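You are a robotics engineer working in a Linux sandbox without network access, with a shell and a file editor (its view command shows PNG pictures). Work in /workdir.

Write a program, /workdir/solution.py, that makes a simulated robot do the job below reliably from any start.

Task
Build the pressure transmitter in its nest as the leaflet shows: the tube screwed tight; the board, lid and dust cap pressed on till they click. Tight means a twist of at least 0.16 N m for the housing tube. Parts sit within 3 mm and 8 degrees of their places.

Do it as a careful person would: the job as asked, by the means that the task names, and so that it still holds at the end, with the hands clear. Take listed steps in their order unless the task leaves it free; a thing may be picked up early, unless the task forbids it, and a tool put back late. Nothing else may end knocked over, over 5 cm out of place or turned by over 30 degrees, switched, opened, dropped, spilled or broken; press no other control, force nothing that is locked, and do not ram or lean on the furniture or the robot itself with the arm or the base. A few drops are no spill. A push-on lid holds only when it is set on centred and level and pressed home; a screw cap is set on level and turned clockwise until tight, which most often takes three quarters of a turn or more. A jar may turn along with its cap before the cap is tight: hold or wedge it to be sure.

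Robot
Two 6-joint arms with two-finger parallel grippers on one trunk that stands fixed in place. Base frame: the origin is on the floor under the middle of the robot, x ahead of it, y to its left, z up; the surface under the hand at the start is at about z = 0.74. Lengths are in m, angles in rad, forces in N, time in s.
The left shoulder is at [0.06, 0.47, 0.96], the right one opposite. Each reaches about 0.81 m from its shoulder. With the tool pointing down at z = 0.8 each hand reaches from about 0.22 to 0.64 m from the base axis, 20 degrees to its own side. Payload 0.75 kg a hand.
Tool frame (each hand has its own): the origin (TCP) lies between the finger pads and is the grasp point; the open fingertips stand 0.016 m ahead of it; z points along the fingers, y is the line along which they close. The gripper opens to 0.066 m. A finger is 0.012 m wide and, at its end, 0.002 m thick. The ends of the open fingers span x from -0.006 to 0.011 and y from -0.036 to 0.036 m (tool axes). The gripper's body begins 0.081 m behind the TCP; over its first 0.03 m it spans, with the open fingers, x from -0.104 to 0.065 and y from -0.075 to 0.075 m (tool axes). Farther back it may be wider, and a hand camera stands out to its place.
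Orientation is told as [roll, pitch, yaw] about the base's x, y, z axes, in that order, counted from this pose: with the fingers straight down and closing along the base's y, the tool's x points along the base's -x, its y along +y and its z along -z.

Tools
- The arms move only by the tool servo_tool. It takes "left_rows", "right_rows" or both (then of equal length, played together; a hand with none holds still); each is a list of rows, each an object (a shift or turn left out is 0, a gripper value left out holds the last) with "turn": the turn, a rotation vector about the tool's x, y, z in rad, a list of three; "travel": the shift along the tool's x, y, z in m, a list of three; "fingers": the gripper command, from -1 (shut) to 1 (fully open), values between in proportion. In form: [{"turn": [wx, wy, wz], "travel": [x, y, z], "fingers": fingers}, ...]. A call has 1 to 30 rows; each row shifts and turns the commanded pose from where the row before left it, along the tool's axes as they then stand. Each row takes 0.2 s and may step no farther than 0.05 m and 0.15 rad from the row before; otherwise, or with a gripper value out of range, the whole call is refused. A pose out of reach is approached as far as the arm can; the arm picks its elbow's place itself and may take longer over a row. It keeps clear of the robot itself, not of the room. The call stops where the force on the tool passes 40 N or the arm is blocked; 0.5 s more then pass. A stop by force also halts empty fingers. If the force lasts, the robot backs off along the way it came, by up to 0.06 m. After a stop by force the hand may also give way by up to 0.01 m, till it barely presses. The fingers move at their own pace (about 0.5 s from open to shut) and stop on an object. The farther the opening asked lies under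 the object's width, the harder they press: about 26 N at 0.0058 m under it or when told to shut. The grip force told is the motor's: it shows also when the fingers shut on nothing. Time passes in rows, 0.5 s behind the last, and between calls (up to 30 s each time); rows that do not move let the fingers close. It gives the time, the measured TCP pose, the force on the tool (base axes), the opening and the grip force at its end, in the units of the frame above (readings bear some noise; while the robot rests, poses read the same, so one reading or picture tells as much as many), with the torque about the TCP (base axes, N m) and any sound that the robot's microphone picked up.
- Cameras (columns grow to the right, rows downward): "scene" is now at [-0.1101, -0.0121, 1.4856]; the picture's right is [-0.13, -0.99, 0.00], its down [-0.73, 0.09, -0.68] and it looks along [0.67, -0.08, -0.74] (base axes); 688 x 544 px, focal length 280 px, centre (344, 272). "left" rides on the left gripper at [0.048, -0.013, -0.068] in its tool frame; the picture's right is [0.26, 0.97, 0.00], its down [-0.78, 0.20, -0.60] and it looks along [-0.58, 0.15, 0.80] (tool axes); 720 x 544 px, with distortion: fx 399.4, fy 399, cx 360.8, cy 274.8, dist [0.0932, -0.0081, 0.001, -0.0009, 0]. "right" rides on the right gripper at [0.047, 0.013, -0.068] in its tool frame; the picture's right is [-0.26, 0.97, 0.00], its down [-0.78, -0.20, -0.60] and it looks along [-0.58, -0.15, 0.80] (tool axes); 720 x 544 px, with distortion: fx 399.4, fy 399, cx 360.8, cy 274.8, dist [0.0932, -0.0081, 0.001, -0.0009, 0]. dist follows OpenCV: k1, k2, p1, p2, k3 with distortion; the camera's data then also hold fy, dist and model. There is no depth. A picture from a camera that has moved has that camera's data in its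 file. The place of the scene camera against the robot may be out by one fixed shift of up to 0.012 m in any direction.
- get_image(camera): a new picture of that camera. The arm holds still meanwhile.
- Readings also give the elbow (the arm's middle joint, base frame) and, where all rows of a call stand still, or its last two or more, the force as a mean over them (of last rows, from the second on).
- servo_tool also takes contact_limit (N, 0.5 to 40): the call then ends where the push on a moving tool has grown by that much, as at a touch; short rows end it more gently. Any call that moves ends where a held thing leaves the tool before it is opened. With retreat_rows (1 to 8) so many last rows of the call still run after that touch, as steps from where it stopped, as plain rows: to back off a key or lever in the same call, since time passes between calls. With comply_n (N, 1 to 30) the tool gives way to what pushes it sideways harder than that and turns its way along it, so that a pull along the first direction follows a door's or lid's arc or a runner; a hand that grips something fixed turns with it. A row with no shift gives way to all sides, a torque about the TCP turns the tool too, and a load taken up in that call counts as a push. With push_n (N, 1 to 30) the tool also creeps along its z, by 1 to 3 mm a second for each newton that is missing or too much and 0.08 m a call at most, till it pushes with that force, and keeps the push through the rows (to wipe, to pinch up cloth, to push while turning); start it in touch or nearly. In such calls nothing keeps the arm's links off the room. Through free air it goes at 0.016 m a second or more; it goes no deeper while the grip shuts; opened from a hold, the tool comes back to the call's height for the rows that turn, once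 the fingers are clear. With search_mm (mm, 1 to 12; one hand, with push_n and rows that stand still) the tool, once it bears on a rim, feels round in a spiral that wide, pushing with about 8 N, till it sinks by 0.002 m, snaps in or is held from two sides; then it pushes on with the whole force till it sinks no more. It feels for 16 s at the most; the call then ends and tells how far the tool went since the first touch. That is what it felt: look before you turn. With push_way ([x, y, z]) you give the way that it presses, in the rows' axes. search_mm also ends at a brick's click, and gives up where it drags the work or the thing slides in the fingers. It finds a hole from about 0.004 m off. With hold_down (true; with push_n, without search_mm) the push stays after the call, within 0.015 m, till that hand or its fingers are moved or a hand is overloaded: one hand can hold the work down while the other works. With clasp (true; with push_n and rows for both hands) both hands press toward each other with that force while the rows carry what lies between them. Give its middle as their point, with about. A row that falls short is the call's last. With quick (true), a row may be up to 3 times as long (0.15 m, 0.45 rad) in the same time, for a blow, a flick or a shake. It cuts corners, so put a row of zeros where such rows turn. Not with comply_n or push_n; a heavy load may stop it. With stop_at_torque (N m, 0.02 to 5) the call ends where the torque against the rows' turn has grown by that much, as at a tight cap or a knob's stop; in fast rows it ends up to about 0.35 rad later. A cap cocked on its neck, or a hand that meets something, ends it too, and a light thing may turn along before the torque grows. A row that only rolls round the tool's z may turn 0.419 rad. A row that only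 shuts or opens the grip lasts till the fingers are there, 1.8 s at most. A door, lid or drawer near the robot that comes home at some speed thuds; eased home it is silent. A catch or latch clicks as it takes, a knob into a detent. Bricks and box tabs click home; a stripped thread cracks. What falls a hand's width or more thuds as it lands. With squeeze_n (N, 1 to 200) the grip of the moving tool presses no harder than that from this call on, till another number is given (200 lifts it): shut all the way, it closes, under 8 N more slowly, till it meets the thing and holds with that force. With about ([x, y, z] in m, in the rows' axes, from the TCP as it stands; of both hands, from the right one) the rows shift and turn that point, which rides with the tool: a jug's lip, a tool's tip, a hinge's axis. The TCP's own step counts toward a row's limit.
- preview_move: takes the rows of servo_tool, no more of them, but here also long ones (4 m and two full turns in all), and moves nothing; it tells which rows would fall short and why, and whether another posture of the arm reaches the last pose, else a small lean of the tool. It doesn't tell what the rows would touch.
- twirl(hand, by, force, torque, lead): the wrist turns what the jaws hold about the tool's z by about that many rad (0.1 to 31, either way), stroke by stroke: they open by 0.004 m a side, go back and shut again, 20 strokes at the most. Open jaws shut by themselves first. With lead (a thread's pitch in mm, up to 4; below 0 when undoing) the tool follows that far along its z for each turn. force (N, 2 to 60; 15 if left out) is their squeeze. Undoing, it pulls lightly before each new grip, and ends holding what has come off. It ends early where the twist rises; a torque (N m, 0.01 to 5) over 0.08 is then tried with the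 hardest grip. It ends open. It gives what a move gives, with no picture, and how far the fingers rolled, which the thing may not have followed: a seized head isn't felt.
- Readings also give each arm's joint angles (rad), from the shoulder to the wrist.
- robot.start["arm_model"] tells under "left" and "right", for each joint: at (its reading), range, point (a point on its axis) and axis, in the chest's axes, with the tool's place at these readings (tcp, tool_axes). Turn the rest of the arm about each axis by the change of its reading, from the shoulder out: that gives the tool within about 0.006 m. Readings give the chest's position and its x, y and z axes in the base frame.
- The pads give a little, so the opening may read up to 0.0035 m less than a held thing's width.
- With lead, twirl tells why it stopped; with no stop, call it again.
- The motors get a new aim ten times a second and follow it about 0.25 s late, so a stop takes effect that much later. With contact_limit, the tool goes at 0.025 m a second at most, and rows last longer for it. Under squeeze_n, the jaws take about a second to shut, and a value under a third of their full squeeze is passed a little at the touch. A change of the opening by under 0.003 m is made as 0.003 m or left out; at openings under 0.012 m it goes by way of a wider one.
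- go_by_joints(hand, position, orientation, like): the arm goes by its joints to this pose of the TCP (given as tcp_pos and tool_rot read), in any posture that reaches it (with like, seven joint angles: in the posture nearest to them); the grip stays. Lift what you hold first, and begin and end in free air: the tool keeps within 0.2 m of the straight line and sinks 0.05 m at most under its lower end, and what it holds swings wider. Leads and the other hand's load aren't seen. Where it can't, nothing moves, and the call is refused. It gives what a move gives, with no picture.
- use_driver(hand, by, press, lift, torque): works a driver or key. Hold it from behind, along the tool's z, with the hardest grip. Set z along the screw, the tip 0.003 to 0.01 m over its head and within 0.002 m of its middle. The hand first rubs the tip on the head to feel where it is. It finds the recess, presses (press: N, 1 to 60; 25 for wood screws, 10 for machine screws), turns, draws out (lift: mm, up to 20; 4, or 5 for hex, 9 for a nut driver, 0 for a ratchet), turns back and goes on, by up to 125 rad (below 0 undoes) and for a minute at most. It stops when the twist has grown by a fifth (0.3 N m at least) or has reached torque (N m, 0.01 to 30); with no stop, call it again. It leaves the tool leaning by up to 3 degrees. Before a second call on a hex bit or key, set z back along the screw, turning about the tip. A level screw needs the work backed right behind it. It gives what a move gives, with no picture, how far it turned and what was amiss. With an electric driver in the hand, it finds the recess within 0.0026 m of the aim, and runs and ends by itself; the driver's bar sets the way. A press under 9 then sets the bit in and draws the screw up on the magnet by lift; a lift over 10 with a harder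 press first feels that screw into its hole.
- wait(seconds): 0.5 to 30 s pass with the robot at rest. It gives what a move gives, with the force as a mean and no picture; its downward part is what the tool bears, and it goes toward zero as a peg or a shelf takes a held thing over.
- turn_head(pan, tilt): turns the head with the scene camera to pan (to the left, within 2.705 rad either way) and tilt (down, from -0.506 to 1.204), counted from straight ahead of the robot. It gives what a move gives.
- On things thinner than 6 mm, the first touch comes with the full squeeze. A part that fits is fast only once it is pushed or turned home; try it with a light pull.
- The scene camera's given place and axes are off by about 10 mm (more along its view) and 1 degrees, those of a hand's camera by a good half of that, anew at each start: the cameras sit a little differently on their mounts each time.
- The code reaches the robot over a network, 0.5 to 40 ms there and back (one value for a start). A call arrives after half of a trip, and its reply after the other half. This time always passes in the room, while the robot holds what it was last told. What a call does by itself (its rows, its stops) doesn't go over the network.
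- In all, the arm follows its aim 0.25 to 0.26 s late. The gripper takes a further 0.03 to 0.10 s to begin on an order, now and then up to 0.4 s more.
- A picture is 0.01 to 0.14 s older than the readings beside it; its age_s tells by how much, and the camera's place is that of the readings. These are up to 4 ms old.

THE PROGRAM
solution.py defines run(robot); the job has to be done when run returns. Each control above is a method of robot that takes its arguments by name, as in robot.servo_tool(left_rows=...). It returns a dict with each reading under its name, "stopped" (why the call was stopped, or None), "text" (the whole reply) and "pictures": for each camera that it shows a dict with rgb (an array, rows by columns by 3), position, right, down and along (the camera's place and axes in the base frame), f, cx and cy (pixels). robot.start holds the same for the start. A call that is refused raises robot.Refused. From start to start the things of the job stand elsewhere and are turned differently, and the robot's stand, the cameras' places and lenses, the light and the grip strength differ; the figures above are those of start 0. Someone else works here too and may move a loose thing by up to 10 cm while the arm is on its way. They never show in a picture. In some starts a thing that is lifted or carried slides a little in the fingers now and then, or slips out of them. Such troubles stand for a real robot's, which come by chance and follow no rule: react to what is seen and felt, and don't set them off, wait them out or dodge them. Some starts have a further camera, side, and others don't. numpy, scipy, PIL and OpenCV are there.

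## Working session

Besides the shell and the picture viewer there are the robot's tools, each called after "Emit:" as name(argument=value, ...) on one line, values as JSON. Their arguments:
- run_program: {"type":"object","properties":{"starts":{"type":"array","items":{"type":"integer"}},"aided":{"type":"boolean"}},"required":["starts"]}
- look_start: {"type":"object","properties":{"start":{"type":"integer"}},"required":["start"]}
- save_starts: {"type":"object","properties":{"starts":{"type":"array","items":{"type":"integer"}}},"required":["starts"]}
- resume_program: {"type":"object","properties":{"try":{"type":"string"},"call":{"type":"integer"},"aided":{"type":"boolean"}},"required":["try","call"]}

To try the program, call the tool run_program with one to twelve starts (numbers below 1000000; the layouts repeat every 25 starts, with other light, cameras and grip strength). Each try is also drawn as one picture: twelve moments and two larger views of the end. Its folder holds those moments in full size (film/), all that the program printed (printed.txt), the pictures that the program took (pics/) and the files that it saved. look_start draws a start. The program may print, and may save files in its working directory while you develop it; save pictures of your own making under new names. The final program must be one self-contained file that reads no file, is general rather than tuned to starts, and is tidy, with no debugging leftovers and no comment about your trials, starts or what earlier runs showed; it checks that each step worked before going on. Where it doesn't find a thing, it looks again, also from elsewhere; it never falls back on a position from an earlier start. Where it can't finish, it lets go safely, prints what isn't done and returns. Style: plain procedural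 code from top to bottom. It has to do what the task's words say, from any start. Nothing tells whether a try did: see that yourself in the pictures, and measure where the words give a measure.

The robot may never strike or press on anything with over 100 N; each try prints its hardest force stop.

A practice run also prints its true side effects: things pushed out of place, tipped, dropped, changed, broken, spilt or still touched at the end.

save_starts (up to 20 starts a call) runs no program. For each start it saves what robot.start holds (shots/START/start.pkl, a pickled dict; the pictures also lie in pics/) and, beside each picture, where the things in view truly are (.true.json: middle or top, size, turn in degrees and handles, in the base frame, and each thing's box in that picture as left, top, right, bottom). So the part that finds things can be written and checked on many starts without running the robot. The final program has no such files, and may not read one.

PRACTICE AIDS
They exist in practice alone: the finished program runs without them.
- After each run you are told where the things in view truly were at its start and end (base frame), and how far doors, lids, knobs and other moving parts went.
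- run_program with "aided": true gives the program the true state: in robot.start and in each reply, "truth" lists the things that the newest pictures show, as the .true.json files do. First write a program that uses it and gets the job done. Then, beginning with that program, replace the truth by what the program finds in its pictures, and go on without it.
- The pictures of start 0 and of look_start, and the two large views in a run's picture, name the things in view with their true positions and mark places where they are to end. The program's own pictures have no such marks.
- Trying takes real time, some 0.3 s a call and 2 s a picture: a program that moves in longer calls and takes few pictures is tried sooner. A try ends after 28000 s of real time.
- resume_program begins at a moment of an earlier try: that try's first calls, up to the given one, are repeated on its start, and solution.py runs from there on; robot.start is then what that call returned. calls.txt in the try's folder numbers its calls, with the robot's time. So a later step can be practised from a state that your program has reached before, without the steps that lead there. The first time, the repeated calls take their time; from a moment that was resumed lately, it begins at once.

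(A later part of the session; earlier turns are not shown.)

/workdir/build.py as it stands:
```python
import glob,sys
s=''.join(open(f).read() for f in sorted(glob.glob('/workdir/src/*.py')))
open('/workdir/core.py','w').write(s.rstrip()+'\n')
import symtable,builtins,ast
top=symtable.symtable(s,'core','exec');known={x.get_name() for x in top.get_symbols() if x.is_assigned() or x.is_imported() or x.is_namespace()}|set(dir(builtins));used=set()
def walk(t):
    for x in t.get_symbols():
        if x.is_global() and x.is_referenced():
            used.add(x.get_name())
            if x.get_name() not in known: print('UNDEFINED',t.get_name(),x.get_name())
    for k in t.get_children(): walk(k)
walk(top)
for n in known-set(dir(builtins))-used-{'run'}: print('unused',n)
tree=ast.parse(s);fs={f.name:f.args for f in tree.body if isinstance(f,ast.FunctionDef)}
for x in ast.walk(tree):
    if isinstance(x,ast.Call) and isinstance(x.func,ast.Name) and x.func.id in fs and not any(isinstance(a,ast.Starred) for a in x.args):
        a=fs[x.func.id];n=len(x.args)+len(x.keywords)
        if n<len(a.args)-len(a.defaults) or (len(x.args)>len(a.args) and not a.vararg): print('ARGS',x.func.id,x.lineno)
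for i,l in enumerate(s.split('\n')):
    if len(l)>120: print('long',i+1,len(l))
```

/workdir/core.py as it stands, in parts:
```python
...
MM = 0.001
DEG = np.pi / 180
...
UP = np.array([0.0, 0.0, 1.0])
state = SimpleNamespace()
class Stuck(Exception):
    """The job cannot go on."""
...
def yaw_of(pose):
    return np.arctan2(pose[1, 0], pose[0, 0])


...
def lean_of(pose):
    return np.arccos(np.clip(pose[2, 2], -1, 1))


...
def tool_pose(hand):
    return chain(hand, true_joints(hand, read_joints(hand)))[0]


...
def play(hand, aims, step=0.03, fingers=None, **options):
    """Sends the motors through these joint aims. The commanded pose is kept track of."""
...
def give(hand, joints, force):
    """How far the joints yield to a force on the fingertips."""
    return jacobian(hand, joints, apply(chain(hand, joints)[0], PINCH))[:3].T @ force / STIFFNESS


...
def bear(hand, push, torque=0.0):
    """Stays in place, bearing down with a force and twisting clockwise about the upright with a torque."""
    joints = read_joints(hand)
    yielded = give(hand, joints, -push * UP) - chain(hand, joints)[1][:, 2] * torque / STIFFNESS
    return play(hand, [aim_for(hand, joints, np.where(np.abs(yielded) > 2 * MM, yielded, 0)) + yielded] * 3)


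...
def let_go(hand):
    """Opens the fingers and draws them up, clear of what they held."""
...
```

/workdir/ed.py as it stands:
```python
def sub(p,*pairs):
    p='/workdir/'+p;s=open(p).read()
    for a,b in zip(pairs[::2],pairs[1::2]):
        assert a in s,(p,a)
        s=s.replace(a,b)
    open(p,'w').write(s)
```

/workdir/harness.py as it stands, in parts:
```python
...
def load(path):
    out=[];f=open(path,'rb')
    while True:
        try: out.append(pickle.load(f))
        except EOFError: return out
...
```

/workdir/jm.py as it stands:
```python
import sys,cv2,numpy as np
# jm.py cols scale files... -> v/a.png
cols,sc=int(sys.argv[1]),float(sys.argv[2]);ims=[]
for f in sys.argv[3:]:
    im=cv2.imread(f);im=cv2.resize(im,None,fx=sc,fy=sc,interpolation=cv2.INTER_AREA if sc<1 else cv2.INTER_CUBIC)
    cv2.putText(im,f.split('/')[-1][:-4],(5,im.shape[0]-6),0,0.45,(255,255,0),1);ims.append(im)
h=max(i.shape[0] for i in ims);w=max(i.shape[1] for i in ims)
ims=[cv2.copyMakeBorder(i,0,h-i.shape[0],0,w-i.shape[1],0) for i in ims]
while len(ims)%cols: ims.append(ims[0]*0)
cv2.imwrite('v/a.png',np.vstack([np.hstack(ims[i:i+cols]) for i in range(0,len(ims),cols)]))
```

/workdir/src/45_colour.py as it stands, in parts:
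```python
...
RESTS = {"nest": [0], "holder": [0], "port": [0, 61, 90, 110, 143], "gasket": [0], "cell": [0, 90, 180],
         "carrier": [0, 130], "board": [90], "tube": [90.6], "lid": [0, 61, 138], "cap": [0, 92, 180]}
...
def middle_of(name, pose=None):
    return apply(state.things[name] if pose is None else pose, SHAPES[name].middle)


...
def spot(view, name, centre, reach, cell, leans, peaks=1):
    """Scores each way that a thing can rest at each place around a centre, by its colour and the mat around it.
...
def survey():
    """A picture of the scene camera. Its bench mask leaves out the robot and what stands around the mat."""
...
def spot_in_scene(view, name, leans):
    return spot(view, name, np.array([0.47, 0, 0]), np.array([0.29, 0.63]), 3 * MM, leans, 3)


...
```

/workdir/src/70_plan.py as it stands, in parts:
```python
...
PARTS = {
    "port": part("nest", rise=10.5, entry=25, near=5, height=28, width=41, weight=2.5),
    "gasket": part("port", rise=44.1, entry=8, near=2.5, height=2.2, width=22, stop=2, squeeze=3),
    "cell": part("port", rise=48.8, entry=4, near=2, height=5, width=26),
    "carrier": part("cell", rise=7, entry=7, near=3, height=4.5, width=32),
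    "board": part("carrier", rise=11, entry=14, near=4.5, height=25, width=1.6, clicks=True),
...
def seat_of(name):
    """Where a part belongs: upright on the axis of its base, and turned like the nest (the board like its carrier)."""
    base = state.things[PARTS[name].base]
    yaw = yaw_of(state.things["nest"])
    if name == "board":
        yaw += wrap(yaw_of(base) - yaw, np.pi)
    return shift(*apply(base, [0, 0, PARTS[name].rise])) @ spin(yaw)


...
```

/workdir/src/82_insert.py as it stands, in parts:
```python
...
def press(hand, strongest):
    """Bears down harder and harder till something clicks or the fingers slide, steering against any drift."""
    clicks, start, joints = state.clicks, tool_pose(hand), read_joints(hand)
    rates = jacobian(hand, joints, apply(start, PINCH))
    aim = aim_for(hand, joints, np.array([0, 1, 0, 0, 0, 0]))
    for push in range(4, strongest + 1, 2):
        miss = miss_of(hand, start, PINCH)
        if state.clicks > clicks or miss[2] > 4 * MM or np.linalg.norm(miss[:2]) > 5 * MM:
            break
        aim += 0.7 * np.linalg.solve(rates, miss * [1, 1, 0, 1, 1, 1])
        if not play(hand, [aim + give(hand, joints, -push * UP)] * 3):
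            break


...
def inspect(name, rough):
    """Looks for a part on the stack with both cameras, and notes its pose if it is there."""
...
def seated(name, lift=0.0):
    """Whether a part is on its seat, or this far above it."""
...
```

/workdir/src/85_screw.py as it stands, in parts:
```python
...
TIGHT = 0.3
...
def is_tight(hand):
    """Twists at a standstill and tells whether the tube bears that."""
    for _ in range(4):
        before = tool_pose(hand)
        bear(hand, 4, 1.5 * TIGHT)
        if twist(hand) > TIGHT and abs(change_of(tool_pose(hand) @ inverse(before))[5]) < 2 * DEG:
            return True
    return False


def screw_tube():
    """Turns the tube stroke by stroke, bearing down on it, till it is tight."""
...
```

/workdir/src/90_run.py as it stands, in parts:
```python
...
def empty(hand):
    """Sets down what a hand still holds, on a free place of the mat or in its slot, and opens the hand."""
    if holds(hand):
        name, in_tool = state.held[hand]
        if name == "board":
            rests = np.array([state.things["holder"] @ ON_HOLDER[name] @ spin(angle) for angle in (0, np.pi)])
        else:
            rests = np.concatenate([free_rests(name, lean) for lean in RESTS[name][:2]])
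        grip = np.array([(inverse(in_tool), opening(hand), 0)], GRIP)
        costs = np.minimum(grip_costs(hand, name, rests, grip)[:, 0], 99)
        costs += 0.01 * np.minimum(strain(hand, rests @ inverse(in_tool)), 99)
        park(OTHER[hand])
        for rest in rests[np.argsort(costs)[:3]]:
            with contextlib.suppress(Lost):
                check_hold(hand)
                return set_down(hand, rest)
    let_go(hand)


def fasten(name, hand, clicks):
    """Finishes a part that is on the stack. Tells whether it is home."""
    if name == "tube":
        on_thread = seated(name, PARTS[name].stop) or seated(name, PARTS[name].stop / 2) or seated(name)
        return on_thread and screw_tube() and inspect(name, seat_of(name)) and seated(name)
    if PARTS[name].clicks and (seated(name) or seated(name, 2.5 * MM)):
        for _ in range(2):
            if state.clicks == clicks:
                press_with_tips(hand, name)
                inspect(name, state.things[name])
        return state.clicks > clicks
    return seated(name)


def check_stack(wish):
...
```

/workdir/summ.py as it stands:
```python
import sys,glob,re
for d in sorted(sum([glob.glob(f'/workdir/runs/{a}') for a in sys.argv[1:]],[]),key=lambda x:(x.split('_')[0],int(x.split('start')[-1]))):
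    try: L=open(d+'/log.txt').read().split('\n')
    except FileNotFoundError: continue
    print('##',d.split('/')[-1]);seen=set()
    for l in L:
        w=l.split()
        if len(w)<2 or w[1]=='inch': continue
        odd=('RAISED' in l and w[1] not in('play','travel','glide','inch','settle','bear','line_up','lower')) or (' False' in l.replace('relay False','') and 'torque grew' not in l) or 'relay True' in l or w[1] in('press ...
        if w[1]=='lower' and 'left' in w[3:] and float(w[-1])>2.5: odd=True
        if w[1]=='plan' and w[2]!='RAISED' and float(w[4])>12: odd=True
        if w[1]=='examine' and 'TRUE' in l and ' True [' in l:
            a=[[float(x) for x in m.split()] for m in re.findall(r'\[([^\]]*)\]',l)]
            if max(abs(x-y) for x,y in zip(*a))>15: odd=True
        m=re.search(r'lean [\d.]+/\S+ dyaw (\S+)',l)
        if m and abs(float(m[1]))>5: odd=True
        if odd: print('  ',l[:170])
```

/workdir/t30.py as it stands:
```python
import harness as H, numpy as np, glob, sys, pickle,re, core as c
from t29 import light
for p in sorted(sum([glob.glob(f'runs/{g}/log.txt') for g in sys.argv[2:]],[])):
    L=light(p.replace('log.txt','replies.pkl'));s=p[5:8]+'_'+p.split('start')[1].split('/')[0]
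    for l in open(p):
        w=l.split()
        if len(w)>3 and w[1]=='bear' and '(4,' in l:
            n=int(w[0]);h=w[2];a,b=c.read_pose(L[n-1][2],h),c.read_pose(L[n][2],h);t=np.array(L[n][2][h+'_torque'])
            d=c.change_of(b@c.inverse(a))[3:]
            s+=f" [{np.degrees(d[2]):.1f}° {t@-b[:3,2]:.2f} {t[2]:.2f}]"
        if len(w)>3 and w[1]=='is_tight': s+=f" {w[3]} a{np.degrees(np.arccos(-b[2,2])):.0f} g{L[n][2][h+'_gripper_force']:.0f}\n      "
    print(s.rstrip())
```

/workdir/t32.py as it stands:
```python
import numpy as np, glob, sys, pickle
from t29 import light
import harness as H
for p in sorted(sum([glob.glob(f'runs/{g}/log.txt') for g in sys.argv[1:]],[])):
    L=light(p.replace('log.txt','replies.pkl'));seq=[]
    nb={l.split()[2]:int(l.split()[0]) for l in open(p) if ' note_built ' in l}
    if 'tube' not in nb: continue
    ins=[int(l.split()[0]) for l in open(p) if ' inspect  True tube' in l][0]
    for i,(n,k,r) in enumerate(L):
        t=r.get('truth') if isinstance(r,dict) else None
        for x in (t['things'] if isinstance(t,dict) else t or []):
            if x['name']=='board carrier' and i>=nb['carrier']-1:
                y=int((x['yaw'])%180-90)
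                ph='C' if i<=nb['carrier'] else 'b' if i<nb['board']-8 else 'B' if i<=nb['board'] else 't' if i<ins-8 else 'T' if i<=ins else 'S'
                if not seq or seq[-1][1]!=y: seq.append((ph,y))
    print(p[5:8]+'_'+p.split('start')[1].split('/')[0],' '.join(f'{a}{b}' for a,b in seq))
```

```bash
cd /workdir && cat src/20_shapes.py; python3 jm.py 2>/dev/null; ls runs/043_start23/fits | awk -F_ '$1>=585 && $1<=695'
```

```text
# ---------------------------------------------------------------- shapes

def lathe(profile, sides=36, at=(0, 0), phase=0.0):
    """The corners of a round solid, from (diameter, height) pairs."""
    a = phase + np.arange(sides) * 2 * np.pi / sides
    return np.vstack([np.c_[at[0] + d / 2 * np.cos(a), at[1] + d / 2 * np.sin(a), np.full(sides, z)]
                      for d, z in profile])


def disc(diameter, low, high, sides=36, at=(0, 0)):
    return lathe([(diameter, low), (diameter, high)], sides, at)


def hexagon(*profile):
    """A six-sided solid, from (width across flats, height) pairs."""
    return lathe([(flats / np.cos(30 * DEG), z) for flats, z in profile], 6, phase=30 * DEG)


def block(xs, ys, zs):
    return np.array(list(itertools.product(xs, ys, zs)), float)


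def shape(*solids, crease=56):
    """A union of convex solids: their face planes, and each edge with the two faces that meet in it.

    Edges show in a picture on the outline, and where the faces meet at more than the crease angle.
    """
    ends, faces, planes = [], [], []
    for corners in solids:
        hull = ConvexHull(corners * MM)
        equations = hull.equations
        planes.append(equations[np.unique(equations.round(6), axis=0, return_index=True)[1]])
        for i, j in np.ndindex(hull.neighbors.shape):
            k = hull.neighbors[i, j]
            if k > i and equations[i, :3] @ equations[k, :3] < 0.9999:
                ends.append(hull.points[np.delete(hull.simplices[i], j)])
                faces.append(equations[[i, k]])
    faces = np.array(faces)
    corners = np.vstack(solids) * MM
    middle = (corners.min(0) + corners.max(0)) / 2
    return SimpleNamespace(solids=[s * MM for s in solids], corners=corners, planes=planes, ends=np.array(ends),
                           faces=faces, sharp=(faces[:, 0, :3] * faces[:, 1, :3]).sum(1) < np.cos(crease * DEG),
                           middle=middle, radius=np.linalg.norm(corners - middle, axis=1).max())


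SHAPES = {
    "nest": shape(block((-54.9, 54.9), (-42, 42), (0, 8.2)), hexagon((59.1, 8.2), (59.1, 35.2)),
                  hexagon((41.7, 35.2), (41.7, 35.23)),
                  *[disc(9.6, 8.2, 11.5, 16, (x, y)) for x in (-45, 45) for y in (-32, 32)]),
    "holder": shape(block((-65, 65), (-30, 30), (0, 21.6)), disc(22.4, 21.6, 21.63, 24, (-36, 0)),
                    disc(15.9, 21.6, 30, 20, (10, 0)), disc(11, 30, 34.5, 20, (10, 0)),
                    block((30, 60), (-6, 6), (21.6, 30.4))),
    "port": shape(disc(20.8, 0, 17.9), hexagon((39.4, 17.9), (41.4, 19.2), (41.4, 32.9), (39.4, 34.2)),
                  lathe([(34.2, 34.2), (34.2, 42.9), (31.8, 44)]), lathe([(12.2, 44), (12.2, 50.8), (9.6, 52.2)], 24),
                  disc(2.6, 52.2, 52.23, 12), crease=40),
    "gasket": shape(lathe([(17.6 + 4.4 * np.cos(a), 2.2 + 2.2 * np.sin(a)) for a in np.arange(-3, 4) * 30 * DEG])),
    "cell": shape(lathe([(25.9, 0), (25.9, 13), (24.7, 13.6)]), disc(16.8, 13.6, 13.63), disc(8, 13.63, 13.66, 24),
                  disc(12.6, -0.03, 0, 24)),
    "carrier": shape(disc(31.9, 0, 10.9), disc(26.4, -0.03, 0),
                     *[block((9.5 * s, 14.7 * s), (-3.95, 3.95), (10.9, 24.8)) for s in (-1, 1)]),
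    "board": shape(block((-12, 12), (-0.8, 0.8), (0, 37.6))),
    "tube": shape(lathe([(41.5, 0), (41.5, 11.4), (40, 12)]), disc(40, 12, 80), disc(34, 80, 80.03),
                  disc(35, -0.03, 0)),
    "lid": shape(disc(32, 0, 6.9), lathe([(39.7, 6.9), (39.7, 15.3), (36.8, 17)]),
                 lathe([(11.9, 17), (11.9, 28), (10.4, 28.8)], 24)),
    "cap": shape(lathe([(18.9, 0), (18.9, 0.9), (17.2, 14.7), (15.6, 15.7)]), disc(12.8, -0.03, 0, 24)),
    "finger": shape(np.array([[-1.5, 0, 17], [8.5, 0, 17.8], [-1.5, 2, 17], [8.5, 2, 17.5], [-26, 7, -50],
                              [36, 7, -50], [-26, 30, -50], [36, 32, -50], [14.3, 17.3, -15]])),
}

# The three straight edges that the hand's camera sees of a fingertip, in the tool frame with the fingers shut.
TIP_EDGES = MM * np.array([[(0.5, -0.09, 17.25), (6.5, 0.03, 17.48)], [(-3.31, 0.24, 13.8), (-13.69, 3.13, -15)],
                           [(8.29, 3.11, 14.55), (12.94, 13.05, -8.4)]])
0591_405_tube.jpg
0694_412_tube.jpg
```

```bash
cd /workdir && cat pic.py | head -20; ls runs/043_start23/pics | grep "^69[0-9].*png"; python3 - <<'E'
import cv2,glob,numpy as np
ims=[]
for run in ['043_start23','051_start51','051_start54','051_start57','046_start82','051_start53']:
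    n=[int(l.split()[0]) for l in open(f'/workdir/runs/{run}/log.txt') if 'note_built   tube' in l][0]
    f=[x for x in sorted(glob.glob(f'/workdir/runs/{run}/fits/*tube.jpg')) if abs(int(x.split('/')[-1][:4])-n)<2][-1]
    ims.append(cv2.resize(cv2.imread(f),None,fx=.6,fy=.6,interpolation=cv2.INTER_AREA))
cv2.imwrite('/workdir/v/a.png',np.vstack([np.hstack(ims[i:i+2]) for i in (0,2,4)]))
E
```

```text
"""pic.py cols size scale run:call[:x:y]... -> v/a.png (hand pictures turned by 180 degrees)"""
import sys,cv2,numpy as np,pickle
def fetch(run,call):
    f=open(f'/workdir/runs/{run}/replies.pkl','rb')
    for i in range(call+1): n,k,r=pickle.load(f)
    return k['camera'],r['pictures'][k['camera']],r
if __name__=='__main__':
    cols,w,s=int(sys.argv[1]),int(sys.argv[2]),float(sys.argv[3]);ims=[]
    for a in sys.argv[4:]:
        a=a.split(':');cam,p,_=fetch(a[0],int(a[1]));im=p['rgb'][...,::-1]
        if cam!='scene': im=im[::-1,::-1]
        x,y=(int(a[2]),int(a[3])) if len(a)>2 else (360,270)
        if w:
            im=cv2.copyMakeBorder(np.ascontiguousarray(im),300,300,300,300,cv2.BORDER_CONSTANT)[300+y-w//2:300+y+w//2,300+x-w//2:300+x+w//2]
        else: im=cv2.copyMakeBorder(np.ascontiguousarray(im),0,0,0,720-im.shape[1],cv2.BORDER_CONSTANT)
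        im=cv2.resize(im,None,fx=s,fy=s,interpolation=cv2.INTER_CUBIC)
        cv2.putText(im,':'.join(a[:2]),(5,18),0,0.6,(0,255,255),2);ims.append(im)
    while len(ims)%cols: ims.append(ims[0]*0)
    cv2.imwrite('v/a.png',np.vstack([np.hstack(ims[i:i+cols]) for i in range(0,len(ims),cols)]))
```

View /workdir/v/a.png

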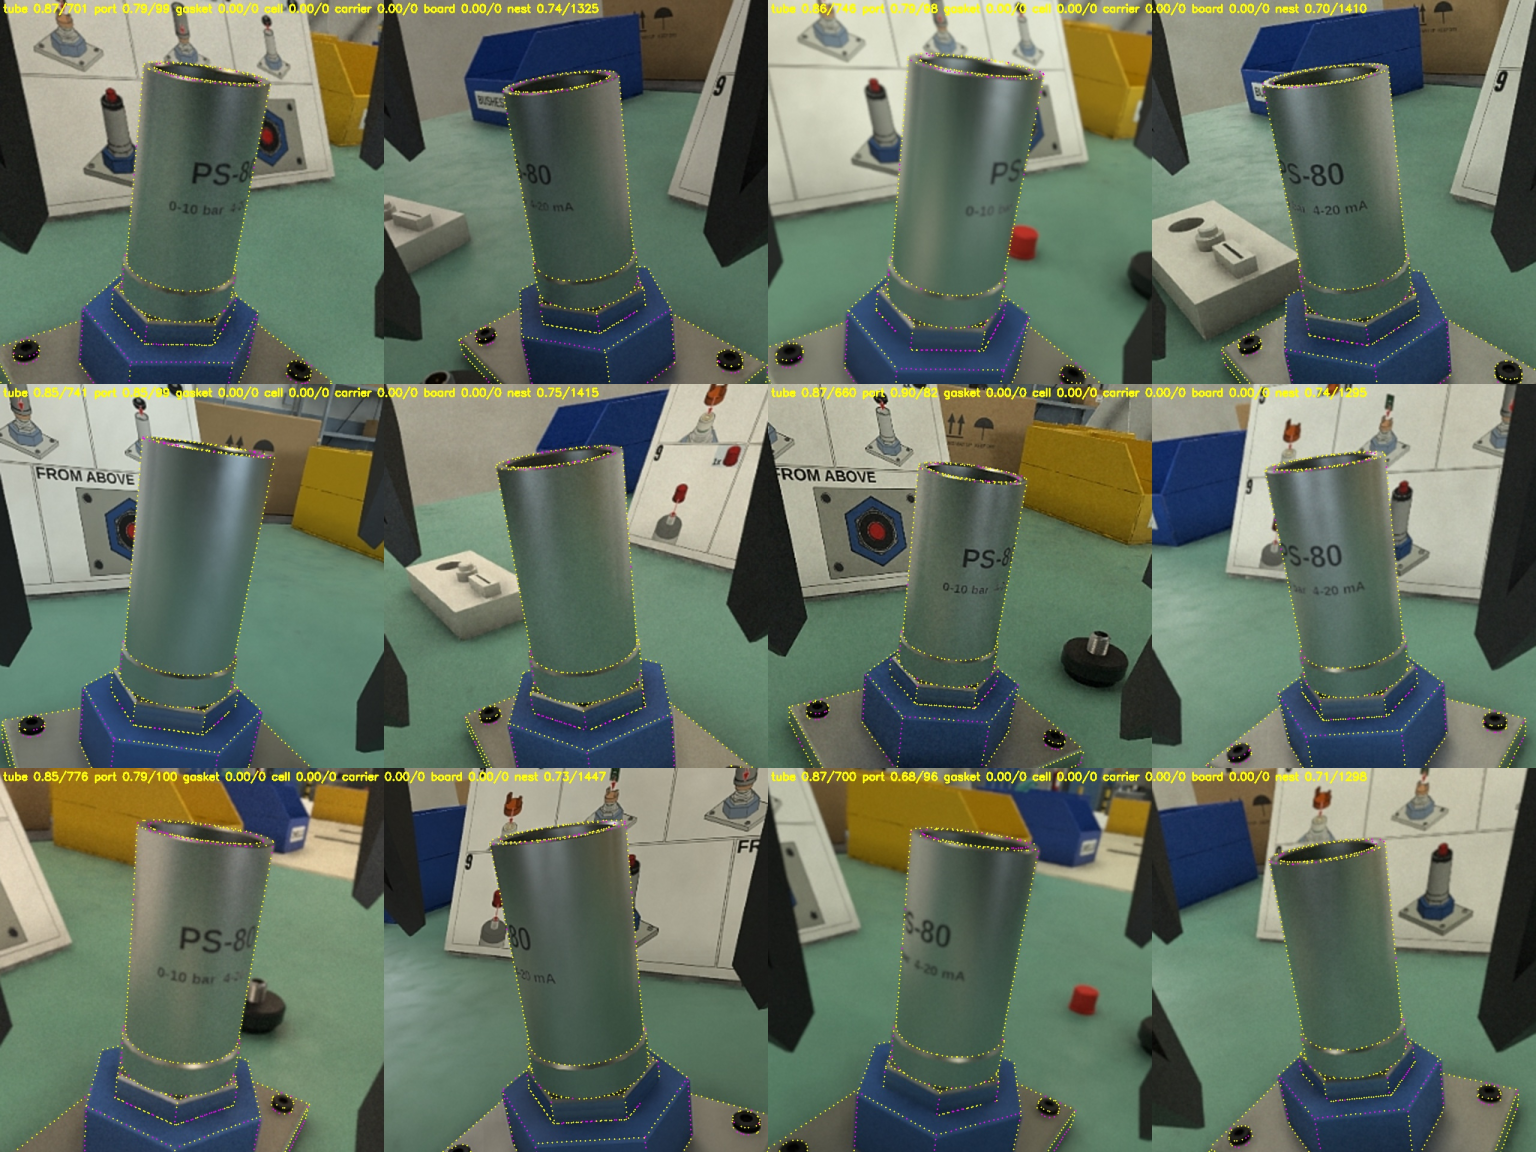

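```bash
cd /workdir && python3 - <<'E'
from ed import sub
sub('src/82_insert.py','''    """Bears down harder and harder till something clicks or the fingers slide, steering against any drift."""
''','''    """Pushes down harder and harder till something clicks or the fingers slide, steering against any drift.

    Each push is taken back within its call, so that the soft arm does not plunge after fingers that slip.
    """
''','''        if not play(hand, [aim + give(hand, joints, -push * UP)] * 3):''','''        if not play(hand, [aim + give(hand, joints, -push * UP)] * 3 + [aim], 0.045):''')
sub('src/85_screw.py','''    """Twists at a standstill and tells whether the tube bears that."""
    for _ in range(4):
        before = tool_pose(hand)
        bear(hand, 4, 1.5 * TIGHT)
''','''    """Twists harder and harder at a standstill and tells whether the tube bears enough of that."""
    for torque in (0.45, 0.45, 0.55, 0.65, 0.75):
        before = tool_pose(hand)
        bear(hand, 4, torque)
''','''    let_go(hand)
    return tight
''','''    let_go(hand)
    return tight


def fasten_tube():
    """Screws on a tube that stands on its thread. Tells whether it is tight and down on its seat."""
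    stop = PARTS["tube"].stop
    for _ in range(2):
        if not any(seated("tube", lift) for lift in (0, stop / 2, stop)):
            return False
        tight = screw_tube()
        if inspect("tube", seat_of("tube")) and tight and seated("tube"):
            return True
    if not seated("tube", stop):
        raise Stuck("the tube has taken its thread but does not come tight on its seat")
    return False
''')
sub('src/90_run.py','''        on_thread = seated(name, PARTS[name].stop) or seated(name, PARTS[name].stop / 2) or seated(name)
        return on_thread and screw_tube() and inspect(name, seat_of(name)) and seated(name)
''','''        return fasten_tube()
''')
sub('src/70_plan.py','''    """Where a part belongs: upright on the axis of its base, and turned like the nest (the board like its carrier)."""
    base = state.things[PARTS[name].base]
    yaw = yaw_of(state.things["nest"])
''','''    """Where a part belongs: upright on the axis of its base, and turned like the nest (the board like its carrier).

    The carrier is set a little anticlockwise, since tightening the tube turns the stack by its play in the nest.
    """
    base = state.things[PARTS[name].base]
    yaw = yaw_of(state.things["nest"]) + 2 * DEG * (name == "carrier")
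''')
E
python3 build.py; cat grab.py | head -20; cat > t34.py <<'E'
import pickle,glob,sys,numpy as np, core as c, harness as H
from types import SimpleNamespace
np.set_printoptions(precision=2,suppress=True)
for run in sorted(sum([glob.glob(f'runs/{g}') for g in sys.argv[1:]],[])):
    n,d=pickle.load(open(run+'/ck_stock.pkl','rb'));vars(c.state).update(d);nest=d['things']['nest'];c.state.things={'nest':nest}
    f=open(run+'/replies.pkl','rb');k=0
    for i in range(n):
        nm,kw,r=pickle.load(f)
        if nm=='get_image' and kw['camera']=='scene':
            k+=1
            if i>30: break
    class R:
        def get_image(s,**k): return r
        def turn_head(s,**k): return d['reply']
    c.state.robot=R();v=c.survey();t=r['truth'];T={H.NAMES.get(x['name']):x for x in (t['things'] if isinstance(t,dict) else t)}
    s=run[5:]
    for name in c.LOOSE:
        if name not in T: continue
        res=c.spot_in_scene(v,name,c.RESTS[name]);ok=[np.linalg.norm(c.middle_of(name,p)[:2]-T[name]['centre'][:2])<.035 for _,p in res]
        if not ok[0]:
            s+=f" | {name} wrong {res[0][0]:.2f} at {c.middle_of(name,res[0][1])[:2]} lean {np.degrees(c.lean_of(res[0][1])):.0f}; right {max([sc for (sc,_),o in zip(res,ok) if o],default=0):.2f}"
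    if '|' in s: print(s)
E
sed -n 78,96p src/45_colour.py; python3 t34.py '049*' '051*'
```

```text
"""grab.py run [last call] [from checkpoint]: replays a logged run, saving state+views at recognise/resight/gauge -> runs/<run>/cases.pkl"""
import os;os.environ['OPENBLAS_NUM_THREADS']='1'
import sys,importlib.util,pickle,copy,harness as H,numpy as np
run=sys.argv[1];last=int(sys.argv[2]) if len(sys.argv)>2 else 10**6
spec=importlib.util.spec_from_file_location('cu',f'runs/{run}/core_used.py');c=importlib.util.module_from_spec(spec);spec.loader.exec_module(c)
r=H.Replay(f'runs/{run}/replies.pkl');r.log=r.log[:last+1];out=[]
def slim(v): return {k:x for k,x in vars(v).items() if k in('rgb','pose','focal','centre','dist','fingers','hand','width','joints','tool')}
def snap(): return copy.deepcopy({k:x for k,x in vars(c.state).items() if k not in('robot','sightings','reply','furniture')})
def truth():
    T={}
    for n,k,x in r.log[:r.i+1]:
        t=x.get('truth') if isinstance(x,dict) else None
        for q in (t['things'] if isinstance(t,dict) else t or []): T[H.NAMES.get(q['name'])]=q
    return T
def hook(n):
    f=getattr(c,n)
    def g(view,name,*a):
        out.append((n,r.i,name,a,slim(view),snap(),truth().get(name)));return f(view,name,*a)
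    setattr(c,n,g)
hook('recognise');hook('resight')
            pose = resting(name, lean, yaw, centre)
            inside = shadow(view, name, pose, centre[:2] - rim, cell, (side, side), height)
            around = cv2.dilate(inside, disc_of(5 * MM + 2 * cell, cell)) - cv2.dilate(inside, disc_of(cell, cell))
            within, beside = (lambda image, t=t: cv2.matchTemplate(image, t / np.float32(t.sum()), cv2.TM_CCORR)
                              for t in (inside, around))
            scores = (within(own * seen) / np.maximum(within(seen), 0.7)
                      - 0.5 * beside((own + 1 - mat) * seen) / np.maximum(beside(seen), 0.7))
            for _ in range(peaks):
                peak = np.unravel_index(scores.argmax(), scores.shape)
                found.append((scores[peak], shift(*(np.array(peak) * cell - reach)) @ pose))
                cv2.circle(scores, (int(peak[1]), int(peak[0])), int(0.03 / cell), -9, -1)
    return sorted(found, key=lambda pair: -pair[0])


def survey():
    """A picture of the scene camera. Its bench mask leaves out the robot and what stands around the mat."""
    view = view_of(state.robot.get_image(camera="scene")["pictures"]["scene"])
    view.pose = shift(*state.scene_shift) @ view.pose
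    view.masks = colour_masks(view)
049_start42 | port wrong 0.65 at [ 0.52 -0.17] lean 61; right 0.64
049_start43 | lid wrong 0.62 at [ 0.51 -0.62] lean 61; right 0.55 | port wrong 0.70 at [ 0.59 -0.02] lean 90; right 0.65
049_start47 | lid wrong 0.58 at [ 0.5  -0.63] lean 61; right 0.54 | port wrong 0.68 at [ 0.66 -0.33] lean 90; right 0.63
049_start48 | port wrong 0.67 at [ 0.36 -0.09] lean 143; right 0.65
049_start49 | port wrong 0.67 at [ 0.6  -0.26] lean 143; right 0.59
049_start92 | port wrong 0.61 at [ 0.51 -0.16] lean 90; right 0.60
051_start50 | port wrong 0.70 at [ 0.42 -0.26] lean 90; right 0.65
051_start52 | lid wrong 0.59 at [0.49 0.63] lean 61; right 0.56
051_start53 | port wrong 0.70 at [ 0.56 -0.25] lean 0; right 0.65
051_start57 | port wrong 0.66 at [ 0.62 -0.02] lean 143; right 0.00
051_start58 | port wrong 0.61 at [ 0.55 -0.13] lean 90; right 0.54
```

```bash
cd /workdir && grep -n "spot_in_scene" src/*.py && python3 - <<'E'
from ed import sub
sub('src/45_colour.py','''    return spot(view, name, np.array([0.47, 0, 0]), np.array([0.29, 0.63]), 3 * MM, leans, 3)
''','''    """Spots a thing anywhere on the mat. The mat's side edges are easily mistaken for one, and come last."""
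    found = spot(view, name, np.array([0.47, 0, 0]), np.array([0.29, 0.63]), 3 * MM, leans, 3)
    return sorted(found, key=lambda pair: max(abs(pair[1][1, 3]) - 0.45, 0) - pair[0])
''')
E
python3 build.py; python3 t34.py '049*' '051*' | grep lid
```

```text
src/45_colour.py:114:def spot_in_scene(view, name, leans):
src/50_calib.py:102:        for score, pose in spot_in_scene(view, "nest", [0]):
src/60_find.py:108:    for score, pose in spot_in_scene(view, name, RESTS[name]):
```

Emit:
run_program(starts=[61,62,63,64,65,70,73,74,80,81,83,84], aided=true)

```text
start 61: the program ran to its end; ended at 1015 s after 679 calls; force stops 0; side effects: none; picture: runs/052_start61/film.png
truly, at the start (base frame, m): pressure port middle [0.565, 0.261, 0.766], turned 16.0 degrees; sealing gasket middle [0.351, 0.114, 0.772], turned -72.0 degrees; measuring cell middle [0.442, 0.204, 0.747], turned 30.0 degrees; board carrier middle [0.529, 0.104, 0.752], turned 68.0 degrees; circuit board middle [0.362, 0.081, 0.781], turned -72.0 degrees; housing tube middle [0.368, -0.139, 0.761], turned 114.0 degrees; connector lid middle [0.39, -0.034, 0.754], turned -28.0 degrees; dust cap middle [0.578, -0.101, 0.748], turned 148.0 degrees; parts holder middle [0.348, 0.124, 0.757], turned -72.0 degrees; transmitter leaflet middle [0.733, 0.124, 0.873], turned -86.0 degrees
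truly, at the end (base frame, m): pressure port middle [0.45, 0.05, 0.777], turned 28.0 degrees; housing tube middle [0.45, 0.05, 0.825], turned -166.0 degrees; connector lid middle [0.45, 0.05, 0.873], turned -57.0 degrees; dust cap middle [0.45, 0.05, 0.883], turned 163.0 degrees; parts holder middle [0.349, 0.123, 0.757], turned -71.0 degrees
The transmitter is built.

start 62: the program ran to its end; ended at 1397 s after 994 calls; force stops 2, the hardest at 40 N; side effects: none; picture: runs/052_start62/film.png
truly, at the start (base frame, m): pressure port middle [0.417, 0.297, 0.766], turned -45.0 degrees; sealing gasket middle [0.317, 0.133, 0.772], turned -64.0 degrees; measuring cell middle [0.483, 0.113, 0.747], turned 26.0 degrees; board carrier middle [0.421, -0.19, 0.752], turned -162.0 degrees; circuit board middle [0.332, 0.101, 0.781], turned -64.0 degrees; housing tube middle [0.666, -0.276, 0.761], turned 104.0 degrees; connector lid middle [0.58, -0.286, 0.754], turned -162.0 degrees; dust cap middle [0.42, -0.354, 0.748], turned 93.0 degrees; parts holder middle [0.312, 0.142, 0.757], turned -64.0 degrees; transmitter leaflet middle [0.707, 0.034, 0.873], turned -106.0 degrees
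truly, at the end (base frame, m): pressure port middle [0.45, -0.05, 0.777], turned 29.0 degrees; housing tube middle [0.45, -0.05, 0.825], turned 154.0 degrees; connector lid middle [0.45, -0.05, 0.873], turned -128.0 degrees; dust cap middle [0.45, -0.05, 0.883], turned 141.0 degrees; parts holder middle [0.313, 0.142, 0.757], turned -63.0 degrees
The transmitter is built.

start 63: the program ran to its end; ended at 1009 s after 704 calls; force stops 0; side effects: none; picture: runs/052_start63/film.png
truly, at the start (base frame, m): pressure port middle [0.463, -0.098, 0.766], turned 123.0 degrees; sealing gasket middle [0.512, 0.23, 0.772], turned -113.0 degrees; measuring cell middle [0.543, 0.109, 0.747], turned -2.0 degrees; board carrier middle [0.422, 0.131, 0.752], turned 180.0 degrees; circuit board middle [0.498, 0.198, 0.781], turned -113.0 degrees; housing tube middle [0.372, -0.063, 0.761], turned 108.0 degrees; connector lid middle [0.588, -0.16, 0.754], turned 118.0 degrees; dust cap middle [0.592, -0.021, 0.748], turned -72.0 degrees; parts holder middle [0.516, 0.24, 0.757], turned -113.0 degrees
truly, at the end (base frame, m): pressure port middle [0.45, 0.0, 0.777], turned 149.0 degrees; housing tube middle [0.45, 0.0, 0.825], turned 179.0 degrees; connector lid middle [0.45, 0.0, 0.873], turned 147.0 degrees; dust cap middle [0.45, 0.0, 0.883], turned -68.0 degrees; parts holder middle [0.515, 0.24, 0.757], turned -113.0 degrees
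The transmitter is built.

start 64: the program ran to its end; ended at 1120 s after 757 calls; force stops 0; side effects: none; picture: runs/052_start64/film.png
truly, at the start (base frame, m): pressure port middle [0.397, 0.067, 0.766], turned -92.0 degrees; sealing gasket middle [0.372, 0.184, 0.772], turned -99.0 degrees; measuring cell middle [0.452, -0.026, 0.747], turned -76.0 degrees; board carrier middle [0.611, -0.027, 0.752], turned 113.0 degrees; circuit board middle [0.367, 0.149, 0.781], turned -99.0 degrees; housing tube middle [0.621, 0.072, 0.761], turned -22.0 degrees; connector lid middle [0.374, -0.143, 0.754], turned -95.0 degrees; dust cap middle [0.506, 0.178, 0.748], turned -68.0 degrees; parts holder middle [0.374, 0.194, 0.757], turned -99.0 degrees
truly, at the end (base frame, m): pressure port middle [0.5, 0.05, 0.777], turned -90.0 degrees; housing tube middle [0.5, 0.05, 0.825], turned -161.0 degrees; connector lid middle [0.5, 0.05, 0.873], turned -78.0 degrees; dust cap middle [0.5, 0.05, 0.883], turned -91.0 degrees; parts holder middle [0.375, 0.193, 0.757], turned -98.0 degrees
The transmitter is built.

start 65: the program ran to its end; ended at 1096 s after 737 calls; force stops 1, the hardest at 40 N; side effects: none; picture: runs/052_start65/film.png
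truly, at the start (base frame, m): pressure port middle [0.489, 0.321, 0.766], turned 135.0 degrees; sealing gasket middle [0.366, 0.199, 0.772], turned -88.0 degrees; measuring cell middle [0.518, 0.108, 0.747], turned -119.0 degrees; board carrier middle [0.516, -0.117, 0.752], turned 88.0 degrees; circuit board middle [0.367, 0.164, 0.781], turned -88.0 degrees; housing tube middle [0.411, -0.29, 0.761], turned 136.0 degrees; connector lid middle [0.494, 0.183, 0.754], turned 149.0 degrees; dust cap middle [0.432, -0.18, 0.748], turned -2.0 degrees; parts holder middle [0.365, 0.209, 0.757], turned -88.0 degrees; transmitter leaflet middle [0.747, -0.052, 0.873], turned -84.0 degrees
truly, at the end (base frame, m): pressure port middle [0.45, 0.0, 0.777], turned 88.0 degrees; housing tube middle [0.45, 0.0, 0.825], turned -76.0 degrees; connector lid middle [0.45, 0.0, 0.873], turned 135.0 degrees; dust cap middle [0.45, 0.0, 0.883], turned -1.0 degrees; parts holder middle [0.366, 0.209, 0.757], turned -88.0 degrees
The transmitter is built.

start 70: the program ran to its end; ended at 1279 s after 902 calls; force stops 0; side effects: none; picture: runs/052_start70/film.png
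truly, at the start (base frame, m): pressure port middle [0.485, 0.198, 0.76], turned 79.0 degrees; sealing gasket middle [0.575, 0.212, 0.772], turned -63.0 degrees; measuring cell middle [0.556, -0.085, 0.747], turned 99.0 degrees; board carrier middle [0.492, 0.098, 0.752], turned 154.0 degrees; circuit board middle [0.59, 0.18, 0.781], turned -63.0 degrees; housing tube middle [0.39, -0.008, 0.761], turned -146.0 degrees; connector lid middle [0.485, -0.12, 0.754], turned -60.0 degrees; dust cap middle [0.465, -0.178, 0.748], turned -88.0 degrees; parts holder middle [0.57, 0.221, 0.757], turned -63.0 degrees
truly, at the end (base frame, m): pressure port middle [0.5, 0.0, 0.777], turned -91.0 degrees; housing tube middle [0.5, 0.0, 0.825], turned -180.0 degrees; connector lid middle [0.5, 0.0, 0.873], turned -58.0 degrees; dust cap middle [0.5, 0.0, 0.883], turned -80.0 degrees; parts holder middle [0.571, 0.221, 0.757], turned -63.0 degrees
The transmitter is built.

start 73: the program ran to its end; ended at 961 s after 668 calls; force stops 0; side effects: none; picture: runs/052_start73/film.png
truly, at the start (base frame, m): pressure port middle [0.427, 0.084, 0.766], turned -110.0 degrees; sealing gasket middle [0.428, 0.221, 0.772], turned -76.0 degrees; measuring cell middle [0.481, -0.117, 0.747], turned -12.0 degrees; board carrier middle [0.553, 0.345, 0.752], turned -37.0 degrees; circuit board middle [0.436, 0.187, 0.781], turned -76.0 degrees; housing tube middle [0.356, -0.079, 0.761], turned 151.0 degrees; connector lid middle [0.384, 0.011, 0.754], turned -158.0 degrees; dust cap middle [0.355, -0.177, 0.748], turned -141.0 degrees; parts holder middle [0.425, 0.23, 0.757], turned -76.0 degrees
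truly, at the end (base frame, m): pressure port middle [0.45, 0.0, 0.777], turned -152.0 degrees; housing tube middle [0.45, 0.0, 0.825], turned 179.0 degrees; connector lid middle [0.45, 0.0, 0.873], turned -143.0 degrees; dust cap middle [0.45, 0.0, 0.883], turned -116.0 degrees; parts holder middle [0.426, 0.23, 0.757], turned -75.0 degrees
The transmitter is built.

start 74: the program ran to its end; ended at 1093 s after 756 calls; force stops 0; side effects: none; picture: runs/052_start74/film.png
truly, at the start (base frame, m): pressure port middle [0.338, 0.02, 0.766], turned 70.0 degrees; measuring cell middle [0.425, 0.025, 0.747], turned 106.0 degrees; board carrier middle [0.547, 0.095, 0.752], turned 176.0 degrees; circuit board middle [0.397, 0.201, 0.781], turned -116.0 degrees; housing tube middle [0.59, -0.232, 0.761], turned 90.0 degrees; connector lid middle [0.27, -0.152, 0.754], turned -37.0 degrees; dust cap middle [0.362, -0.077, 0.748], turned 152.0 degrees; parts holder middle [0.417, 0.241, 0.757], turned -116.0 degrees; transmitter leaflet middle [0.737, 0.051, 0.873], turned -77.0 degrees
truly, at the end (base frame, m): pressure port middle [0.45, 0.1, 0.777], turned 88.0 degrees; housing tube middle [0.45, 0.1, 0.825], turned -117.0 degrees; connector lid middle [0.45, 0.1, 0.873], turned 8.0 degrees; dust cap middle [0.45, 0.1, 0.883], turned 171.0 degrees; parts holder middle [0.418, 0.241, 0.757], turned -116.0 degrees
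The transmitter is built.

start 80: the program ran to its end; ended at 1010 s after 686 calls; force stops 0; side effects: none; picture: runs/052_start80/film.png
truly, at the start (base frame, m): pressure port middle [0.561, 0.115, 0.766], turned 52.0 degrees; sealing gasket middle [0.362, 0.168, 0.772], turned -100.0 degrees; measuring cell middle [0.506, 0.235, 0.747], turned -155.0 degrees; board carrier middle [0.522, 0.305, 0.752], turned 88.0 degrees; circuit board middle [0.356, 0.133, 0.781], turned -100.0 degrees; housing tube middle [0.43, -0.073, 0.761], turned -108.0 degrees; connector lid middle [0.542, -0.104, 0.754], turned -63.0 degrees; dust cap middle [0.523, -0.25, 0.748], turned -11.0 degrees; parts holder middle [0.364, 0.178, 0.757], turned -100.0 degrees; transmitter leaflet middle [0.757, 0.095, 0.873], turned -96.0 degrees
truly, at the end (base frame, m): pressure port middle [0.45, 0.05, 0.777], turned 29.0 degrees; housing tube middle [0.45, 0.05, 0.825], turned -161.0 degrees; connector lid middle [0.45, 0.05, 0.873], turned -43.0 degrees; dust cap middle [0.45, 0.05, 0.883], turned 22.0 degrees; parts holder middle [0.365, 0.177, 0.757], turned -99.0 degrees
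The transmitter is built.

start 81: the program ran to its end; ended at 1003 s after 682 calls; force stops 0; side effects: none; picture: runs/052_start81/film.png
truly, at the start (base frame, m): pressure port middle [0.465, 0.131, 0.766], turned -159.0 degrees; sealing gasket middle [0.492, 0.24, 0.772], turned -73.0 degrees; measuring cell middle [0.589, 0.248, 0.747], turned 109.0 degrees; board carrier middle [0.558, 0.123, 0.752], turned -140.0 degrees; circuit board middle [0.502, 0.207, 0.781], turned -73.0 degrees; housing tube middle [0.436, -0.182, 0.761], turned -147.0 degrees; connector lid middle [0.55, -0.008, 0.754], turned -133.0 degrees; dust cap middle [0.299, 0.032, 0.748], turned -71.0 degrees; parts holder middle [0.489, 0.25, 0.757], turned -73.0 degrees
truly, at the end (base frame, m): pressure port middle [0.45, 0.05, 0.777], turned 151.0 degrees; housing tube middle [0.45, 0.05, 0.825], turned -172.0 degrees; connector lid middle [0.45, 0.05, 0.873], turned -126.0 degrees; dust cap middle [0.45, 0.05, 0.883], turned -57.0 degrees; parts holder middle [0.491, 0.249, 0.757], turned -72.0 degrees
The transmitter is built.

start 83: the program ran to its end; ended at 1242 s after 838 calls; force stops 0; side effects: none; picture: runs/052_start83/film.png
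truly, at the start (base frame, m): pressure port middle [0.251, 0.208, 0.764], turned 75.0 degrees; sealing gasket middle [0.379, 0.185, 0.772], turned -64.0 degrees; measuring cell middle [0.341, 0.02, 0.747], turned 51.0 degrees; board carrier middle [0.339, 0.33, 0.752], turned -67.0 degrees; circuit board middle [0.394, 0.153, 0.781], turned -64.0 degrees; housing tube middle [0.541, -0.104, 0.761], turned -55.0 degrees; connector lid middle [0.534, 0.01, 0.754], turned -133.0 degrees; dust cap middle [0.497, -0.198, 0.748], turned -172.0 degrees; parts holder middle [0.374, 0.194, 0.757], turned -64.0 degrees; transmitter leaflet middle [0.738, 0.064, 0.873], turned -81.0 degrees
truly, at the end (base frame, m): pressure port middle [0.45, 0.0, 0.777], turned -92.0 degrees; housing tube middle [0.45, 0.0, 0.825], turned 174.0 degrees; connector lid middle [0.45, 0.0, 0.873], turned -135.0 degrees; dust cap middle [0.45, 0.0, 0.883], turned -151.0 degrees; parts holder middle [0.375, 0.193, 0.757], turned -63.0 degrees
The transmitter is built.

start 84: the program ran to its end; ended at 1050 s after 705 calls; force stops 0; side effects: none; picture: runs/052_start84/film.png
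truly, at the start (base frame, m): pressure port middle [0.336, 0.283, 0.766], turned -59.0 degrees; sealing gasket middle [0.568, 0.359, 0.772], turned -61.0 degrees; measuring cell middle [0.603, 0.215, 0.747], turned 21.0 degrees; board carrier middle [0.459, 0.285, 0.752], turned 70.0 degrees; circuit board middle [0.584, 0.328, 0.781], turned -61.0 degrees; housing tube middle [0.492, 0.098, 0.761], turned 76.0 degrees; connector lid middle [0.487, -0.058, 0.754], turned 129.0 degrees; dust cap middle [0.449, -0.116, 0.748], turned 134.0 degrees; parts holder middle [0.563, 0.368, 0.757], turned -61.0 degrees; transmitter leaflet middle [0.802, 0.286, 0.873], turned -101.0 degrees
truly, at the end (base frame, m): pressure port middle [0.5, 0.2, 0.777], turned -32.0 degrees; housing tube middle [0.5, 0.2, 0.825], turned 68.0 degrees; connector lid middle [0.5, 0.2, 0.873], turned 143.0 degrees; dust cap middle [0.5, 0.2, 0.883], turned 179.0 degrees; parts holder middle [0.563, 0.368, 0.757], turned -61.0 degrees
The transmitter is built.
```

```bash
cd /workdir && python3 summ.py '052*' | grep -v "fasten  False\|press_with_tips\|lean 9[01].* dyaw\|relay True\|END.*cap" | cut -c1-170; python3 t29.py '052*'; python3 t30.py x '052*'; python3 t32.py '052*' | awk '{print $1,$2,$NF}' | paste -s
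```

```text
## 052_start61
   247 resight   carrier False [539.95 106.33 753.34] lean 0 TRUE [539  47 752] yaw 67.0 tilt 0
   247 pick left RAISED Lost() w65.9
   580 lower left  7 calls left 2.8
## 052_start62
   51 examine   port False [417.   297.   763.85] lean 143 TRUE [505 297 761] yaw -100.0 tilt 92
   56 find   port True [506.92 294.75 759.46] lean 90 TRUE [506 297 761] yaw -101.0 tilt 90
   277 play left False stopped in row 2 (left hand): the force on the tool passed its limit at 40 N (the readings are from after the stop); the commanded pose is now the 
   277 settle left False 18 calls [  4.7 -22.9  11.9  -5.4  -3.3  -0.9]
   300 settle left False 21 calls [ 18.3 -73.7   0.9  -4.1   0.5  -0.6]
   322 settle left False 20 calls [  29.1 -115.8   -0.6   -2.5   -1.2   -6.3]
   334 resight   gasket False [315.96 130.98 770.75] lean 0 TRUE [421  65 742] yaw -105.0 tilt 0
   982 play right False stopped in row 5 (right hand): the force on the tool passed its limit at 40 N (the readings are from after the stop); the commanded pose is now th
## 052_start63
## 052_start64
   52 examine   tube True [637.77  75.04 759.56] lean 90 TRUE [621  72 761] yaw -22.0 tilt 91
   240 plan   carrier cost 16.28 right relay False q [ 0.66  1.13  0.93  0.04  0.25 -0.04] [ 1.    1.    0.95 -0.87  0.68  1.25] w32 skew 0.00
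   639 lower left  9 calls left 2.9
## 052_start65
   50 examine   port False [492.   336.   763.85] lean 143 TRUE [461 236 761] yaw 171.0 tilt 93
   55 find   port True [464.05 236.96 758.56] lean 90 TRUE [461 235 761] yaw 169.0 tilt 90
   699 play right False stopped in row 5 (right hand): the force on the tool passed its limit at 40 N (the readings are from after the stop); the commanded pose is now th
## 052_start70
   288 resight   gasket False [505.83  -1.78 798.61] lean 1 TRUE [497   0 802] yaw -59.0 tilt 27
   288 pick right RAISED Lost() w57.9
## 052_start73
## 052_start74
   648 lower left  9 calls left 3.3
## 052_start80
   330 plan   tube cost 12.03 right relay False q [ 0.71  0.7   1.66  0.75  0.39 -1.18] [ 1.13  0.91  1.25 -1.41  0.74 -1.24] w40 skew 0.00
   558 lower right  7 calls left 2.6
   677 play right False  approached as far as the arm can: row 1 (row 1: the arm is stretched; short by 0.013 m and 0.052 rad) right joints allow a turn about the tool's 
## 052_start81
## 052_start83
   port     [0.25 0.21 0.76] [ 2.89 -5.72 -1.88] lean 143.1/143 dyaw 154.9
   537 plan   tube cost 17.09 right relay False q [0.4  1.09 0.92 0.76 1.16 0.96] [ 1.12  0.83  1.3  -1.17  0.92  1.86] w40 skew 0.00
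## 052_start84
   413 lower left  8 calls left 4.3
board
   052_61 n3 s[3] dz-1 dr0 g33 a9           | 052_62 n3 s[3] dz-1 dr1 g33 a26          | 052_63 n2 s[2] dz-1 dr1 g33 a20          | 052_64 n3 s[3] dz-1 dr2 g33 a15         
   052_65 n0 s[0] dz0 dr0 g33 a17           | 052_70 n2 s[2] dz-1 dr2 g33 a26          | 052_73 n1 s[1] dz-1 dr0 g33 a20          | 052_74 n2 s[2] dz-0 dr1 g33 a1          
   052_80 n0 s[0] dz-1 dr1 g26 a12          | 052_81 n4 s[4] dz-1 dr1 g31 a14          | 052_83 n0 s[0] dz0 dr0 g27 a15           | 052_84 n3 s[3] dz-1 dr0 g29 a5          
lid
   052_61 n4 s[4] dz-1 dr2 g33 a16          | 052_62 n8 s[8] dz-1 dr1 g32 a13          | 052_63 n4 s[4] dz-1 dr0 g33 a31          | 052_64 n6 s[6] dz-1 dr0 g33 a36         
   052_65 n9 s[9] dz-1 dr1 g33 a17          | 052_70 n7 s[7] dz-1 dr2 g32 a25          | 052_73 n4 s[4] dz-1 dr1 g32 a18          | 052_74 n6 s[6] dz-1 dr1 g33 a29         
   052_80 n4 s[4] dz-1 dr0 g26 a32          | 052_81 n9 s[9] dz-11 dr9 g30 a36         | 052_83 n2 s[2] dz-1 dr1 g27 a19          | 052_84 n9 s[9] dz-1 dr4 g29 a29         
cap
   052_61 n2 s[] dz-5 dr0 g12 a26           | 052_62 n5 s[] dz-3 dr1 g13 a16           | 052_63 n5 s[] dz-3 dr2 g12 a35           | 052_64 n5 s[] dz-4 dr0 g16 a23          
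   052_65 n5 s[] dz-1 dr0 g12 a19           | 052_70 n5 s[] dz-6 dr1 g13 a25           | 052_73 n4 s[4] dz-4 dr0 g13 a21          | 052_74 n5 s[] dz-0 dr2 g16 a18          
   052_80 n5 s[] dz0 dr2 g16 a24            | 052_81 n4 s[4] dz-1 dr1 g15 a14          | 052_83 n5 s[5] dz-5 dr1 g13 a22          | 052_84 n2 s[2] dz-1 dr0 g14 a39         
port
   052_83 n201 s[] dz81 dr187 g27 a29      
052_61 [-1.3° 0.20 0.25] [-0.5° 0.27 0.35] [-0.4° 0.36 0.27] True a16 g32
052_62 [-0.2° 0.38 0.42] True a14 g32
052_63 [-0.4° 0.39 0.33] True a19 g33
052_64 [-0.4° 0.33 0.40] True a22 g33
052_65 [-0.7° 0.38 0.35] True a19 g33
052_70 [-1.1° 0.20 0.06] [-0.8° 0.29 0.21] [-0.2° 0.39 0.17] True a28 g33
052_73 [-1.2° 0.17 0.13] [-1.2° 0.20 0.08] [-0.7° 0.32 0.29] True a18 g33
052_74 [-0.8° 0.30 0.29] [0.0° 0.43 0.42] True a3 g32
052_80 [-0.6° 0.37 0.39] True a13 g26
052_81 [-1.8° 0.22 0.19] [-0.1° 0.37 0.34] True a10 g30
052_83 [-1.0° 0.26 0.26] [-0.3° 0.39 0.30] True a19 g27
052_84 [-1.5° 0.16 0.16] [-1.3° 0.21 0.21] [-0.9° 0.33 0.34] True a2 g29
052_61 C0 S0	052_62 C2 S1	052_63 C2 S3	052_64 C3 S0	052_65 C3 S1	052_70 C2 S0	052_73 C2 S1	052_74 C2 S-4	052_80 C1 S1	052_81 C3 S0	052_83 C2 S1	052_84 C3 S2
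```

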